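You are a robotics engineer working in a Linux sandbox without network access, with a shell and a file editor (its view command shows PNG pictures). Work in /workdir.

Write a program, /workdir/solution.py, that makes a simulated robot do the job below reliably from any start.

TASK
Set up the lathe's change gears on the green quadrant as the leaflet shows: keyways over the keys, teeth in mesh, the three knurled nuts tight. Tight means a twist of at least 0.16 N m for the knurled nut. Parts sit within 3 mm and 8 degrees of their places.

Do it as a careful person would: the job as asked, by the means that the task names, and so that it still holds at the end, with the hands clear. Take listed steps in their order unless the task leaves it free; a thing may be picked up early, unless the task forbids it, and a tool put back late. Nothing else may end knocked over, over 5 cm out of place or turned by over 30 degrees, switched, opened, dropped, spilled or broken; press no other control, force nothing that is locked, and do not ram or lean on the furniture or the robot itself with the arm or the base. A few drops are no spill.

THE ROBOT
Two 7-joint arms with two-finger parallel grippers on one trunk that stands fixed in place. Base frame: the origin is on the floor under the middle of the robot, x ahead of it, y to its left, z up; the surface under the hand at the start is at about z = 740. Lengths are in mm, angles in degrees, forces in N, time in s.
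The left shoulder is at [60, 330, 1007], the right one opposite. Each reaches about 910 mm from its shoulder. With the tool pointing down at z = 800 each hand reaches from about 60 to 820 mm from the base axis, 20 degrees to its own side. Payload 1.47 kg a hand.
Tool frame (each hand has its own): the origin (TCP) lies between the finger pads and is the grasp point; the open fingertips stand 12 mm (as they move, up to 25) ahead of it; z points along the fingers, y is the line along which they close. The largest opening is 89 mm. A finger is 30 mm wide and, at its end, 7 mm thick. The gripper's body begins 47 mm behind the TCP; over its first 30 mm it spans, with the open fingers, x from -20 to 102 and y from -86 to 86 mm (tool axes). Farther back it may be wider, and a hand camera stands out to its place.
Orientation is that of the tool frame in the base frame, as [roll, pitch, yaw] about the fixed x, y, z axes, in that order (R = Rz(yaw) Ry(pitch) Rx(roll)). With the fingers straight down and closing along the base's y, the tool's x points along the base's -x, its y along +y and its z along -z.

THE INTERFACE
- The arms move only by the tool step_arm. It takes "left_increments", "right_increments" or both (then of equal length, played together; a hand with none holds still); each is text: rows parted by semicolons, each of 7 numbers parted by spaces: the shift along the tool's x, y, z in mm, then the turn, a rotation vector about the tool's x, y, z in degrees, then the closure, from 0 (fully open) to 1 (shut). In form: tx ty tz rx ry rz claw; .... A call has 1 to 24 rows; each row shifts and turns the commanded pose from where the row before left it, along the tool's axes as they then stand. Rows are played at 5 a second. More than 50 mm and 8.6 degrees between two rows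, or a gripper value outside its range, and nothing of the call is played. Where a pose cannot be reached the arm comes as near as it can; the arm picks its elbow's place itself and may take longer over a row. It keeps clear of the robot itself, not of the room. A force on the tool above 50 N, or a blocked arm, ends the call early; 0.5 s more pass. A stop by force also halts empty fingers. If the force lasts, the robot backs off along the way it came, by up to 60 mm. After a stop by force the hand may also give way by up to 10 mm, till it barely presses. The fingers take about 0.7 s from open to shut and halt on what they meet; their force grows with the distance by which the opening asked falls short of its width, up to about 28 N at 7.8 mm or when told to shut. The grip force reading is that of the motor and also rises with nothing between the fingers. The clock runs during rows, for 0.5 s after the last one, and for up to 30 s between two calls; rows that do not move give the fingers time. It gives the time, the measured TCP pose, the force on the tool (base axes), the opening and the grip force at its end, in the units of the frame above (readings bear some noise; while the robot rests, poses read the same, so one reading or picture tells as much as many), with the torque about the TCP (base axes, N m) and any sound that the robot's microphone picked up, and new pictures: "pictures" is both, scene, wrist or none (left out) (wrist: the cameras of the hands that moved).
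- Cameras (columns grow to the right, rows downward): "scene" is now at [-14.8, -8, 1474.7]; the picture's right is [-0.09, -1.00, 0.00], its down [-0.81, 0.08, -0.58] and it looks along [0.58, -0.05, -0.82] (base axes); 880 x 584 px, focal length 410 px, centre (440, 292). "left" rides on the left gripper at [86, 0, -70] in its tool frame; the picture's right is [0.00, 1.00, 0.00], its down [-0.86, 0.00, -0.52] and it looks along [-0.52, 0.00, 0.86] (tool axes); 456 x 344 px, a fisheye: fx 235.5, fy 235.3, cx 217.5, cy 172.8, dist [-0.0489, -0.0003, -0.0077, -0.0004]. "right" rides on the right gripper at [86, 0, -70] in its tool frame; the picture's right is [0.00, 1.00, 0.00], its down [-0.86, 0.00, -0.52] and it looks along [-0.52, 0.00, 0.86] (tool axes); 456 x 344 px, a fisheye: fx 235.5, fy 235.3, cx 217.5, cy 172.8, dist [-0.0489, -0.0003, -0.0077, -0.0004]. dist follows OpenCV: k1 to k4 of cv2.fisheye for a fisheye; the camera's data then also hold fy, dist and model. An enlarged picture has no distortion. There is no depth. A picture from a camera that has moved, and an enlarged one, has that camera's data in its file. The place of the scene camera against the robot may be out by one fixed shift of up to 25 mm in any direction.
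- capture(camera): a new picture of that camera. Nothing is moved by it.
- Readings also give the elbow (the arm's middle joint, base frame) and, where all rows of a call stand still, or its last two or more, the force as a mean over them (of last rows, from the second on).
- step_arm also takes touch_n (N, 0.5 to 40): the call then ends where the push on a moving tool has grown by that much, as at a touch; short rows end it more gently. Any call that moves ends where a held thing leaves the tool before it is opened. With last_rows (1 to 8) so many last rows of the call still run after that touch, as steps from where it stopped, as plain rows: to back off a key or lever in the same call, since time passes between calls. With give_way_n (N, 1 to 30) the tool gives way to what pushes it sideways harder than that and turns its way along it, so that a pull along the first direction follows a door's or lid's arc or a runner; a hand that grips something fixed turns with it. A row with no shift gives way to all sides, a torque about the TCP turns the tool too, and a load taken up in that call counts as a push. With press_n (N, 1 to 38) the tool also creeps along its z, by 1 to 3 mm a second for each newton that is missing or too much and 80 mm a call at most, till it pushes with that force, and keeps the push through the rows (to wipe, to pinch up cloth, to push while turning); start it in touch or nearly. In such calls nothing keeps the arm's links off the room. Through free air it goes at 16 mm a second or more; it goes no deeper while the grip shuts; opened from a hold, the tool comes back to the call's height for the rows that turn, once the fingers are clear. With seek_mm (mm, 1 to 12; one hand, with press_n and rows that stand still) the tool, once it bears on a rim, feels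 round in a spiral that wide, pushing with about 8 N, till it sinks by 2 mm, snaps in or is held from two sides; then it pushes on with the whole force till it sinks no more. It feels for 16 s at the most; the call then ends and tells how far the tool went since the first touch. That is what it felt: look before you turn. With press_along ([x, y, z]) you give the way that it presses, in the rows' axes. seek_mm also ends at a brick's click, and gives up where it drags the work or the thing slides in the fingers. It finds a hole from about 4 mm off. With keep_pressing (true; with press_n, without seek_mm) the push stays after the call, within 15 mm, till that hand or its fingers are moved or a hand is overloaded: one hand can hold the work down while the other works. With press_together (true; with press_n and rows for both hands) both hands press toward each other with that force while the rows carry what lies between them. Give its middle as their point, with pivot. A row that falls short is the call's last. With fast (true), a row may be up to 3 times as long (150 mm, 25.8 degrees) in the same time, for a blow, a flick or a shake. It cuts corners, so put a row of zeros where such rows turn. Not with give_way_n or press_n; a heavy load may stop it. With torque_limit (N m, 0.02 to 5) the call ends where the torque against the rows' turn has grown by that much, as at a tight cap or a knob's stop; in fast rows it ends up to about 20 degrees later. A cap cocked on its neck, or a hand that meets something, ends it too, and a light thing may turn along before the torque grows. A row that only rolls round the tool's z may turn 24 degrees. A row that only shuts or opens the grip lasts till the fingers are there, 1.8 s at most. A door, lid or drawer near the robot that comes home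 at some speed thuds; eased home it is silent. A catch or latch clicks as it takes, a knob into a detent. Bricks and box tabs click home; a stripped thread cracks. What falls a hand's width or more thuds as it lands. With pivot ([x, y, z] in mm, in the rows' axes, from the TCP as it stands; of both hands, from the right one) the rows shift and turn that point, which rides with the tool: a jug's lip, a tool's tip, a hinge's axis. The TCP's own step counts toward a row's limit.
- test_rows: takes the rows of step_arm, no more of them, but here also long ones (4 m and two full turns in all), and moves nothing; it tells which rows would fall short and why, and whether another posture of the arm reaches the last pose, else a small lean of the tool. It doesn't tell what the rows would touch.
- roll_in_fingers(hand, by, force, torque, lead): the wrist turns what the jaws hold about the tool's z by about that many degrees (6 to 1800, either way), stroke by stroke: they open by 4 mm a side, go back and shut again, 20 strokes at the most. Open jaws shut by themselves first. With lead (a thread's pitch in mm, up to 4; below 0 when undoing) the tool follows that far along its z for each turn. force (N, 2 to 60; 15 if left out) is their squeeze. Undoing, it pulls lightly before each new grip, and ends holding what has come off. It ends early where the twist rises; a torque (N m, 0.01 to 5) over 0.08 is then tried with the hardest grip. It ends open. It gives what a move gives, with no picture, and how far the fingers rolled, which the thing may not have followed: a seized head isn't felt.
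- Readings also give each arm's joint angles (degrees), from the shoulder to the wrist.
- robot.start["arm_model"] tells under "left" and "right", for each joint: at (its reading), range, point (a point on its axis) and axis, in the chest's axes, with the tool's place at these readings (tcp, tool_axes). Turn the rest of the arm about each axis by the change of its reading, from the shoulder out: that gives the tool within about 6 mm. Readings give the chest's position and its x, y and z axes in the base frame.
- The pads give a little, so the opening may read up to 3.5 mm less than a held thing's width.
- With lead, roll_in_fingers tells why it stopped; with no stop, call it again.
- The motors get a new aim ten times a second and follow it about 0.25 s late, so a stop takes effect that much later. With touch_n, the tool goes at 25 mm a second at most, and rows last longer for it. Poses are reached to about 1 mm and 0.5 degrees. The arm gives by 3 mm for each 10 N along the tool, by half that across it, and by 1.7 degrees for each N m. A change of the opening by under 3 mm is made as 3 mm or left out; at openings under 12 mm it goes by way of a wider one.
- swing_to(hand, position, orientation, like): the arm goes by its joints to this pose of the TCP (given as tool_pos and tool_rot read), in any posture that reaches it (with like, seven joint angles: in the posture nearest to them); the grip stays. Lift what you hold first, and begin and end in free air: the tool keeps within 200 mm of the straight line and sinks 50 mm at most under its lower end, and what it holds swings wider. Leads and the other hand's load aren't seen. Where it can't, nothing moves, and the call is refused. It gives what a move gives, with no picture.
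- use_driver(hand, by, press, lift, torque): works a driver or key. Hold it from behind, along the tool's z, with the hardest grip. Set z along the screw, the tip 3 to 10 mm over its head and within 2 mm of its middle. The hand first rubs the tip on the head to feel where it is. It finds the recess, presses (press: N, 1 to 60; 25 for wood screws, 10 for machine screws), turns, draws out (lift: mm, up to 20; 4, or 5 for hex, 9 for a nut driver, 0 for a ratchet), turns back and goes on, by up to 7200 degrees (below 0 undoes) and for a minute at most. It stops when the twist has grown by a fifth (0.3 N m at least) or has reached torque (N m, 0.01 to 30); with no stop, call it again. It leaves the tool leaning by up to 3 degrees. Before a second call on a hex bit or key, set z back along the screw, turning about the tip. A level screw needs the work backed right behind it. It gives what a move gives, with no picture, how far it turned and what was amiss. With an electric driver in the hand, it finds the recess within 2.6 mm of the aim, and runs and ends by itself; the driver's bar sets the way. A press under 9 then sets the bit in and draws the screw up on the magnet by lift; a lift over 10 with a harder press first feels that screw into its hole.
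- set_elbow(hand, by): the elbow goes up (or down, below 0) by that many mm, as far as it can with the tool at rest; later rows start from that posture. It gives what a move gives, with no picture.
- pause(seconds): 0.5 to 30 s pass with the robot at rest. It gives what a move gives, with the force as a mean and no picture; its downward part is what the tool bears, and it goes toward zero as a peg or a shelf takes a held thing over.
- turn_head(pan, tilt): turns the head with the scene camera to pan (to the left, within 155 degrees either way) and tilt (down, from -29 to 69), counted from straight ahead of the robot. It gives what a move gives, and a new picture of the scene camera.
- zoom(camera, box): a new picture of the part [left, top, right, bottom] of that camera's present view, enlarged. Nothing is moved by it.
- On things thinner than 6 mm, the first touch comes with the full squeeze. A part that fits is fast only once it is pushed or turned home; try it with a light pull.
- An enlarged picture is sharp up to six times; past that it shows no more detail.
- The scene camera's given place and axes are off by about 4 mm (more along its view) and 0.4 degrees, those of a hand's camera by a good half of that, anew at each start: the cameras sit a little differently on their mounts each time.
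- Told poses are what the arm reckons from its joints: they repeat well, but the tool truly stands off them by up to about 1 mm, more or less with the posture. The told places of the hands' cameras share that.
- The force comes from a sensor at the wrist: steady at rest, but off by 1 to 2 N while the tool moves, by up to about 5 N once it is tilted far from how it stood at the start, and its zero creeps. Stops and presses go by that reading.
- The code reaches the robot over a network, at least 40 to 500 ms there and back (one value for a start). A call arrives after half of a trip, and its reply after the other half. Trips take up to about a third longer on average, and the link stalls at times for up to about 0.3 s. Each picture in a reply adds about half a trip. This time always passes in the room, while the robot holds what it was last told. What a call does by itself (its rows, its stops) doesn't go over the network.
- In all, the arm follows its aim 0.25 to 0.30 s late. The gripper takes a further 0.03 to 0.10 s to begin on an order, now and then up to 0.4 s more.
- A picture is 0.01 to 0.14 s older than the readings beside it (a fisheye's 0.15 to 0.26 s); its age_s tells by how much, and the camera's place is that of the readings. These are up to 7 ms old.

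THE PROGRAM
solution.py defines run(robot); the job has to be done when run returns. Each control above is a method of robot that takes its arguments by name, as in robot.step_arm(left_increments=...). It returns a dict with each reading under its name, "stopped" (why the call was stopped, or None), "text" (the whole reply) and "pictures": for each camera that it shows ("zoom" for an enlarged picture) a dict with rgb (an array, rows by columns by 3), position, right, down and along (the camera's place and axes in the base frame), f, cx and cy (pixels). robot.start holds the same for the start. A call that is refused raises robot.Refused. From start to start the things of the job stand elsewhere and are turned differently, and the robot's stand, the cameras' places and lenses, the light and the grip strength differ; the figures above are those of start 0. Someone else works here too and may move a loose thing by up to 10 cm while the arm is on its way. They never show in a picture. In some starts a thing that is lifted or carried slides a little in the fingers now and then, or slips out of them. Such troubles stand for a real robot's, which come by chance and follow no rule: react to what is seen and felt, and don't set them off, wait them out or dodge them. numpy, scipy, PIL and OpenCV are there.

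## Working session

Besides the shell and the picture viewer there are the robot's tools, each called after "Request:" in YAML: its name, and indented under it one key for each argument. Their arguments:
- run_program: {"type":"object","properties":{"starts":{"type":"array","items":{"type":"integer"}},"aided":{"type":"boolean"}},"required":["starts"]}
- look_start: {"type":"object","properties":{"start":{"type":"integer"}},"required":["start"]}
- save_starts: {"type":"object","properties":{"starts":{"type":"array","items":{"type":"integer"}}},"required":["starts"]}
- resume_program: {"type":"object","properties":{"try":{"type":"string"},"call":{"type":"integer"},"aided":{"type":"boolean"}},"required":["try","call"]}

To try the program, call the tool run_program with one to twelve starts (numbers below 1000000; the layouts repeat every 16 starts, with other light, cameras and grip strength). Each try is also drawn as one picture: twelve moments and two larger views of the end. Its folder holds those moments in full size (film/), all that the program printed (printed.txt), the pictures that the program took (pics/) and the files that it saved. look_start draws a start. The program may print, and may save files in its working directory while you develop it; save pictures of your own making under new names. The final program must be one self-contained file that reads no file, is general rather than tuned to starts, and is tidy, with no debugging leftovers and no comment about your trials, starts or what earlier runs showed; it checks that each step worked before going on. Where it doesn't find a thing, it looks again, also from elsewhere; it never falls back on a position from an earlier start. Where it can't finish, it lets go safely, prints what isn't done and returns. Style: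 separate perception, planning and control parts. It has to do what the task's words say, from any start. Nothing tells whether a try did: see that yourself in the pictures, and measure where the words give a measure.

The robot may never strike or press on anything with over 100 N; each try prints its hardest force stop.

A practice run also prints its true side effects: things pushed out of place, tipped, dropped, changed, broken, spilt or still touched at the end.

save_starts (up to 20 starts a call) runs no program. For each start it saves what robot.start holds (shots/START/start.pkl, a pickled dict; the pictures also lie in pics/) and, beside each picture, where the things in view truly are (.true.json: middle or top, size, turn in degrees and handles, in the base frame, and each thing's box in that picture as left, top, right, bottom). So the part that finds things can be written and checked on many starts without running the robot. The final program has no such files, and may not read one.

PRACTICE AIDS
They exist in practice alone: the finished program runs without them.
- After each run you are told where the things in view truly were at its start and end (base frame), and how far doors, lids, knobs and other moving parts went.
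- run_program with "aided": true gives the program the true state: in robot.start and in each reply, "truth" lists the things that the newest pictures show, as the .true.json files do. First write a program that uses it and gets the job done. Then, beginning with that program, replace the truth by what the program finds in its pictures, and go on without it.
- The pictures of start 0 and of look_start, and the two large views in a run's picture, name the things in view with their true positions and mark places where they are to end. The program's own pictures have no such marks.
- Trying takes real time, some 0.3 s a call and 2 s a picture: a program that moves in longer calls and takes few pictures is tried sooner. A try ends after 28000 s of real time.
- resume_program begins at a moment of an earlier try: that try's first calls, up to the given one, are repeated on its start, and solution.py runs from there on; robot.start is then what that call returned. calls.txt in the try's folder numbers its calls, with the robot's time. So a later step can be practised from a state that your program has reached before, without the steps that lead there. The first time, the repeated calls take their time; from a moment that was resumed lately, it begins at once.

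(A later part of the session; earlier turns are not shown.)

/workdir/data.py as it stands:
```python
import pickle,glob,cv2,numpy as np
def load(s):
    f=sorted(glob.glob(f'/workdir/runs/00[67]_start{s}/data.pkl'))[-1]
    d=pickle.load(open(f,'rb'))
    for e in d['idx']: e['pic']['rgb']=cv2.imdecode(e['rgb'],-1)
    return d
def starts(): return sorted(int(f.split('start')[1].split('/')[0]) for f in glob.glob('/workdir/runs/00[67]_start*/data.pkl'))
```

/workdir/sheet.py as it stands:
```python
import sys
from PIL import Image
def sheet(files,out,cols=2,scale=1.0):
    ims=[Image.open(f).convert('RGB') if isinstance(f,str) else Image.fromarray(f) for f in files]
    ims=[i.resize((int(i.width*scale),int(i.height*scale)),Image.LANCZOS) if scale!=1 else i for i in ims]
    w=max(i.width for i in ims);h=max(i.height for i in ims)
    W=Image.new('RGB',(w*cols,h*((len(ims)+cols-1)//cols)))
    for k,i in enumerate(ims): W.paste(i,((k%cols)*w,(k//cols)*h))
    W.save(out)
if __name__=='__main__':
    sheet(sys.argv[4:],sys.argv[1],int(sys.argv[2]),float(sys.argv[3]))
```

Request:
run_program:
  starts: [18,19,23,28,29,31]
  aided: true

```text
start 18: the program ran to its end; ended at 138 s after 99 calls; force stops 0; side effects: none; picture: runs/007_start18/film.png
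truly, at the start (base frame, mm): keyed bush middle [742.0, 119.0, 750.0], turned 76.0 degrees; keyed bush middle [519.0, -11.0, 766.0], turned 151.0 degrees; keyed bush middle [470.0, -208.0, 752.0], turned -20.0 degrees; small steel gear middle [660.0, -145.0, 766.0], turned -90.0 degrees; large iron gear middle [655.0, 185.0, 766.0], turned -90.0 degrees; white nylon gear middle [660.0, 95.0, 766.0], turned -90.0 degrees; blue nylon gear middle [655.0, -225.0, 766.0], turned -90.0 degrees; spacer collar middle [677.0, 15.0, 766.0], turned -90.0 degrees; spacer collar middle [677.0, -55.0, 766.0], turned -90.0 degrees; knurled nut middle [485.0, 52.0, 747.0], turned 132.0 degrees; knurled nut middle [461.0, -50.0, 747.0], turned -83.0 degrees; knurled nut middle [489.0, -255.0, 747.0], turned 92.0 degrees; orange t-shirt middle [584.0, -422.0, 777.0], its own corners (two of the hem, then the upper outer ends) [[512.0, -421.0, 741.0], [583.0, -408.0, 742.0], [636.0, -511.0, 741.0], [535.0, -348.0, 742.0]], the middle of its top edge [673.0, -433.0, 745.0], 18% lying open; gear quadrant middle [590.0, -20.0, 777.0], turned -90.0 degrees; change gears kit board middle [615.0, -20.0, 752.0], turned -90.0 degrees
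truly, at the end (base frame, mm): keyed bush middle [742.0, 119.0, 750.0], turned 76.0 degrees; keyed bush middle [519.0, -11.0, 766.0], turned 151.0 degrees; keyed bush middle [470.0, -208.0, 752.0], turned -20.0 degrees; small steel gear middle [660.0, -145.0, 766.0], turned -90.0 degrees; large iron gear middle [655.0, 185.0, 766.0], turned -90.0 degrees; white nylon gear middle [660.0, 95.0, 766.0], turned -90.0 degrees; blue nylon gear middle [655.0, -225.0, 766.0], turned -90.0 degrees; spacer collar middle [677.0, 15.0, 766.0], turned -90.0 degrees; spacer collar middle [677.0, -55.0, 766.0], turned -90.0 degrees; knurled nut middle [485.0, 52.0, 747.0], turned 132.0 degrees; knurled nut middle [461.0, -50.0, 747.0], turned -83.0 degrees; knurled nut middle [489.0, -255.0, 747.0], turned 92.0 degrees; orange t-shirt middle [584.0, -422.0, 777.0], its own corners (two of the hem, then the upper outer ends) [[512.0, -421.0, 741.0], [583.0, -408.0, 742.0], [636.0, -511.0, 741.0], [535.0, -348.0, 742.0]], the middle of its top edge [673.0, -433.0, 745.0], 18% lying open

start 19: the program ran to its end; ended at 129 s after 99 calls; force stops 0; side effects: none; picture: runs/007_start19/film.png
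truly, at the start (base frame, mm): keyed bush middle [538.0, 57.0, 766.0], turned 72.0 degrees; keyed bush middle [497.0, 210.0, 752.0], turned 49.0 degrees; keyed bush middle [529.0, -45.0, 766.0], turned 41.0 degrees; small steel gear middle [660.0, -145.0, 766.0], turned -90.0 degrees; large iron gear middle [655.0, 185.0, 766.0], turned -90.0 degrees; white nylon gear middle [660.0, 95.0, 766.0], turned -90.0 degrees; blue nylon gear middle [655.0, -225.0, 766.0], turned -90.0 degrees; spacer collar middle [677.0, 15.0, 766.0], turned -90.0 degrees; spacer collar middle [677.0, -55.0, 766.0], turned -90.0 degrees; knurled nut middle [730.0, -104.0, 752.0], turned 92.0 degrees; knurled nut middle [603.0, -221.0, 761.0], turned 95.0 degrees; knurled nut middle [471.0, -194.0, 747.0], turned -22.0 degrees; gear quadrant middle [590.0, -20.0, 777.0], turned -90.0 degrees; change gears kit board middle [615.0, -20.0, 752.0], turned -90.0 degrees; orange t-shirt middle [584.0, -422.0, 777.0], its own corners (two of the hem, then the upper outer ends) [[513.0, -421.0, 741.0], [583.0, -408.0, 742.0], [636.0, -511.0, 741.0], [535.0, -347.0, 742.0]], the middle of its top edge [673.0, -433.0, 745.0], 18% lying open
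truly, at the end (base frame, mm): keyed bush middle [538.0, 57.0, 766.0], turned 72.0 degrees; keyed bush middle [497.0, 210.0, 752.0], turned 49.0 degrees; keyed bush middle [529.0, -45.0, 766.0], turned 41.0 degrees; small steel gear middle [660.0, -145.0, 766.0], turned -90.0 degrees; large iron gear middle [655.0, 185.0, 766.0], turned -90.0 degrees; white nylon gear middle [660.0, 95.0, 766.0], turned -90.0 degrees; blue nylon gear middle [655.0, -225.0, 766.0], turned -90.0 degrees; spacer collar middle [677.0, 15.0, 766.0], turned -90.0 degrees; spacer collar middle [677.0, -55.0, 766.0], turned -90.0 degrees; knurled nut middle [730.0, -104.0, 752.0], turned 92.0 degrees; knurled nut middle [603.0, -221.0, 761.0], turned 95.0 degrees; knurled nut middle [471.0, -194.0, 747.0], turned -22.0 degrees; orange t-shirt middle [584.0, -422.0, 777.0], its own corners (two of the hem, then the upper outer ends) [[513.0, -421.0, 741.0], [583.0, -408.0, 742.0], [636.0, -511.0, 741.0], [535.0, -347.0, 742.0]], the middle of its top edge [673.0, -433.0, 745.0], 18% lying open

start 23: the program ran to its end; ended at 107 s after 99 calls; force stops 0; side effects: none; picture: runs/007_start23/film.png
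truly, at the start (base frame, mm): keyed bush middle [414.0, 181.0, 752.0], turned 104.0 degrees; keyed bush middle [415.0, -82.0, 752.0], turned 18.0 degrees; keyed bush middle [697.0, 139.0, 749.0], turned 118.0 degrees; small steel gear middle [610.0, -145.0, 766.0], turned -90.0 degrees; large iron gear middle [605.0, 185.0, 766.0], turned -90.0 degrees; white nylon gear middle [610.0, 95.0, 766.0], turned -90.0 degrees; blue nylon gear middle [605.0, -225.0, 766.0], turned -90.0 degrees; spacer collar middle [627.0, 15.0, 766.0], turned -90.0 degrees; spacer collar middle [627.0, -55.0, 766.0], turned -90.0 degrees; knurled nut middle [452.0, -30.0, 750.0], turned 59.0 degrees; knurled nut middle [436.0, 32.0, 747.0], turned -125.0 degrees; knurled nut middle [436.0, -279.0, 747.0], turned -80.0 degrees; orange t-shirt middle [534.0, -422.0, 777.0], its own corners (two of the hem, then the upper outer ends) [[463.0, -421.0, 741.0], [533.0, -408.0, 742.0], [586.0, -511.0, 741.0], [485.0, -347.0, 742.0]], the middle of its top edge [623.0, -433.0, 745.0], 18% lying open; gear quadrant middle [540.0, -20.0, 777.0], turned -90.0 degrees; change gears kit board middle [565.0, -20.0, 752.0], turned -90.0 degrees
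truly, at the end (base frame, mm): keyed bush middle [414.0, 181.0, 752.0], turned 104.0 degrees; keyed bush middle [415.0, -82.0, 752.0], turned 18.0 degrees; keyed bush middle [697.0, 139.0, 749.0], turned 118.0 degrees; small steel gear middle [610.0, -145.0, 766.0], turned -90.0 degrees; large iron gear middle [605.0, 185.0, 766.0], turned -90.0 degrees; white nylon gear middle [610.0, 95.0, 766.0], turned -90.0 degrees; blue nylon gear middle [605.0, -225.0, 766.0], turned -90.0 degrees; spacer collar middle [627.0, 15.0, 766.0], turned -90.0 degrees; spacer collar middle [627.0, -55.0, 766.0], turned -90.0 degrees; knurled nut middle [452.0, -30.0, 750.0], turned 59.0 degrees; knurled nut middle [436.0, 32.0, 747.0], turned -125.0 degrees; knurled nut middle [436.0, -279.0, 747.0], turned -80.0 degrees; orange t-shirt middle [534.0, -422.0, 777.0], its own corners (two of the hem, then the upper outer ends) [[463.0, -421.0, 741.0], [533.0, -408.0, 742.0], [586.0, -511.0, 741.0], [485.0, -347.0, 742.0]], the middle of its top edge [623.0, -433.0, 745.0], 18% lying open

start 28: the program ran to its end; ended at 68 s after 66 calls; force stops 0; side effects: none; picture: runs/007_start28/film.png
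truly, at the start (base frame, mm): keyed bush middle [545.0, -48.0, 752.0], turned 161.0 degrees; keyed bush middle [571.0, 71.0, 766.0], turned 16.0 degrees; keyed bush middle [586.0, 21.0, 766.0], turned 78.0 degrees; small steel gear middle [710.0, -195.0, 766.0], turned -90.0 degrees; large iron gear middle [705.0, 135.0, 766.0], turned -90.0 degrees; white nylon gear middle [710.0, 45.0, 766.0], turned -90.0 degrees; blue nylon gear middle [705.0, -275.0, 766.0], turned -90.0 degrees; spacer collar middle [727.0, -35.0, 766.0], turned -90.0 degrees; spacer collar middle [727.0, -105.0, 766.0], turned -90.0 degrees; knurled nut middle [552.0, -249.0, 747.0], turned 161.0 degrees; knurled nut middle [787.0, -158.0, 752.0], turned 95.0 degrees; knurled nut middle [549.0, -332.0, 747.0], turned -136.0 degrees; gear quadrant middle [640.0, -70.0, 777.0], turned -90.0 degrees; orange t-shirt middle [634.0, -472.0, 777.0], its own corners (two of the hem, then the upper outer ends) [[562.0, -471.0, 741.0], [633.0, -458.0, 742.0], [686.0, -561.0, 741.0], [585.0, -398.0, 742.0]], the middle of its top edge [723.0, -483.0, 745.0], 18% lying open; change gears kit board middle [665.0, -70.0, 752.0], turned -90.0 degrees
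truly, at the end (base frame, mm): keyed bush middle [545.0, -48.0, 752.0], turned 161.0 degrees; keyed bush middle [571.0, 71.0, 766.0], turned 16.0 degrees; keyed bush middle [586.0, 21.0, 766.0], turned 78.0 degrees; small steel gear middle [710.0, -195.0, 766.0], turned -90.0 degrees; large iron gear middle [705.0, 135.0, 766.0], turned -90.0 degrees; white nylon gear middle [710.0, 45.0, 766.0], turned -90.0 degrees; blue nylon gear middle [705.0, -275.0, 766.0], turned -90.0 degrees; spacer collar middle [727.0, -35.0, 766.0], turned -90.0 degrees; spacer collar middle [727.0, -105.0, 766.0], turned -90.0 degrees; knurled nut middle [552.0, -249.0, 747.0], turned 161.0 degrees; knurled nut middle [787.0, -158.0, 752.0], turned 95.0 degrees; knurled nut middle [549.0, -332.0, 747.0], turned -136.0 degrees; orange t-shirt middle [634.0, -472.0, 777.0], its own corners (two of the hem, then the upper outer ends) [[562.0, -471.0, 741.0], [633.0, -458.0, 742.0], [686.0, -561.0, 741.0], [585.0, -398.0, 742.0]], the middle of its top edge [723.0, -483.0, 745.0], 18% lying open

start 29: the program ran to its end; ended at 108 s after 99 calls; force stops 0; side effects: none; picture: runs/007_start29/film.png
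truly, at the start (base frame, mm): keyed bush middle [523.0, 220.0, 752.0], turned -110.0 degrees; keyed bush middle [528.0, 128.0, 752.0], turned -11.0 degrees; keyed bush middle [542.0, 30.0, 749.0], turned -100.0 degrees; small steel gear middle [710.0, -145.0, 766.0], turned -90.0 degrees; large iron gear middle [705.0, 185.0, 766.0], turned -90.0 degrees; white nylon gear middle [710.0, 95.0, 766.0], turned -90.0 degrees; blue nylon gear middle [705.0, -225.0, 766.0], turned -90.0 degrees; spacer collar middle [727.0, 15.0, 766.0], turned -90.0 degrees; spacer collar middle [727.0, -55.0, 766.0], turned -90.0 degrees; knurled nut middle [529.0, -181.0, 747.0], turned 123.0 degrees; knurled nut middle [779.0, -104.0, 752.0], turned 100.0 degrees; knurled nut middle [579.0, -301.0, 747.0], turned 174.0 degrees; gear quadrant middle [640.0, -20.0, 777.0], turned -90.0 degrees; orange t-shirt middle [634.0, -422.0, 777.0], its own corners (two of the hem, then the upper outer ends) [[562.0, -421.0, 741.0], [633.0, -408.0, 742.0], [686.0, -511.0, 741.0], [585.0, -348.0, 742.0]], the middle of its top edge [723.0, -433.0, 745.0], 18% lying open; change gears kit board middle [665.0, -20.0, 752.0], turned -90.0 degrees
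truly, at the end (base frame, mm): keyed bush middle [523.0, 220.0, 752.0], turned -110.0 degrees; keyed bush middle [528.0, 128.0, 752.0], turned -11.0 degrees; keyed bush middle [542.0, 30.0, 749.0], turned -100.0 degrees; small steel gear middle [710.0, -145.0, 766.0], turned -90.0 degrees; large iron gear middle [705.0, 185.0, 766.0], turned -90.0 degrees; white nylon gear middle [710.0, 95.0, 766.0], turned -90.0 degrees; blue nylon gear middle [705.0, -225.0, 766.0], turned -90.0 degrees; spacer collar middle [727.0, 15.0, 766.0], turned -90.0 degrees; spacer collar middle [727.0, -55.0, 766.0], turned -90.0 degrees; knurled nut middle [529.0, -181.0, 747.0], turned 123.0 degrees; knurled nut middle [779.0, -104.0, 752.0], turned 100.0 degrees; knurled nut middle [579.0, -301.0, 747.0], turned 174.0 degrees; orange t-shirt middle [634.0, -422.0, 777.0], its own corners (two of the hem, then the upper outer ends) [[562.0, -421.0, 741.0], [633.0, -408.0, 742.0], [686.0, -511.0, 741.0], [585.0, -348.0, 742.0]], the middle of its top edge [723.0, -433.0, 745.0], 18% lying open

start 31: the program ran to its end; ended at 142 s after 99 calls; force stops 0; side effects: none; picture: runs/007_start31/film.png
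truly, at the start (base frame, mm): keyed bush middle [483.0, 40.0, 752.0], turned -26.0 degrees; keyed bush middle [685.0, -99.0, 766.0], turned -100.0 degrees; keyed bush middle [745.0, 121.0, 749.0], turned 82.0 degrees; small steel gear middle [660.0, -145.0, 766.0], turned -90.0 degrees; large iron gear middle [655.0, 185.0, 766.0], turned -90.0 degrees; white nylon gear middle [660.0, 95.0, 766.0], turned -90.0 degrees; blue nylon gear middle [655.0, -225.0, 766.0], turned -90.0 degrees; spacer collar middle [677.0, 15.0, 766.0], turned -90.0 degrees; spacer collar middle [677.0, -55.0, 766.0], turned -90.0 degrees; knurled nut middle [530.0, -65.0, 761.0], turned -60.0 degrees; knurled nut middle [703.0, -318.0, 747.0], turned 130.0 degrees; knurled nut middle [519.0, -248.0, 761.0], turned -111.0 degrees; orange t-shirt middle [584.0, -422.0, 777.0], its own corners (two of the hem, then the upper outer ends) [[513.0, -421.0, 741.0], [583.0, -408.0, 742.0], [636.0, -511.0, 741.0], [535.0, -347.0, 742.0]], the middle of its top edge [673.0, -433.0, 745.0], 18% lying open; gear quadrant middle [590.0, -20.0, 777.0], turned -90.0 degrees; change gears kit board middle [615.0, -20.0, 752.0], turned -90.0 degrees
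truly, at the end (base frame, mm): keyed bush middle [483.0, 40.0, 752.0], turned -26.0 degrees; keyed bush middle [685.0, -99.0, 766.0], turned -100.0 degrees; keyed bush middle [745.0, 121.0, 749.0], turned 82.0 degrees; small steel gear middle [660.0, -145.0, 766.0], turned -90.0 degrees; large iron gear middle [655.0, 185.0, 766.0], turned -90.0 degrees; white nylon gear middle [660.0, 95.0, 766.0], turned -90.0 degrees; blue nylon gear middle [655.0, -225.0, 766.0], turned -90.0 degrees; spacer collar middle [677.0, 15.0, 766.0], turned -90.0 degrees; spacer collar middle [677.0, -55.0, 766.0], turned -90.0 degrees; knurled nut middle [530.0, -65.0, 761.0], turned -60.0 degrees; knurled nut middle [703.0, -318.0, 747.0], turned 130.0 degrees; knurled nut middle [519.0, -248.0, 761.0], turned -111.0 degrees; orange t-shirt middle [584.0, -422.0, 777.0], its own corners (two of the hem, then the upper outer ends) [[513.0, -421.0, 741.0], [583.0, -408.0, 742.0], [636.0, -511.0, 741.0], [535.0, -347.0, 742.0]], the middle of its top edge [673.0, -433.0, 745.0], 18% lying open
```

```bash
cd /workdir; cat > t1.py <<'EOF'
from data import *
from sheet import sheet
print(starts())
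out=[]
for s in starts():
    d=load(s)
    for e in d['idx']:
        if e['tag']=='part' and e['thing']['tilt']>5: out.append(e['pic']['rgb'])
print(len(out)); sheet(out,'my/a.png',7,0.55)
EOF
python3 t1.py; grep -h -E "refused|STOP|skip" runs/007*/log.txt
```

```text
[18, 19, 23, 24, 25, 26, 28, 29, 30, 31]
30
skip left 90
skip left -90
skip left 0
```

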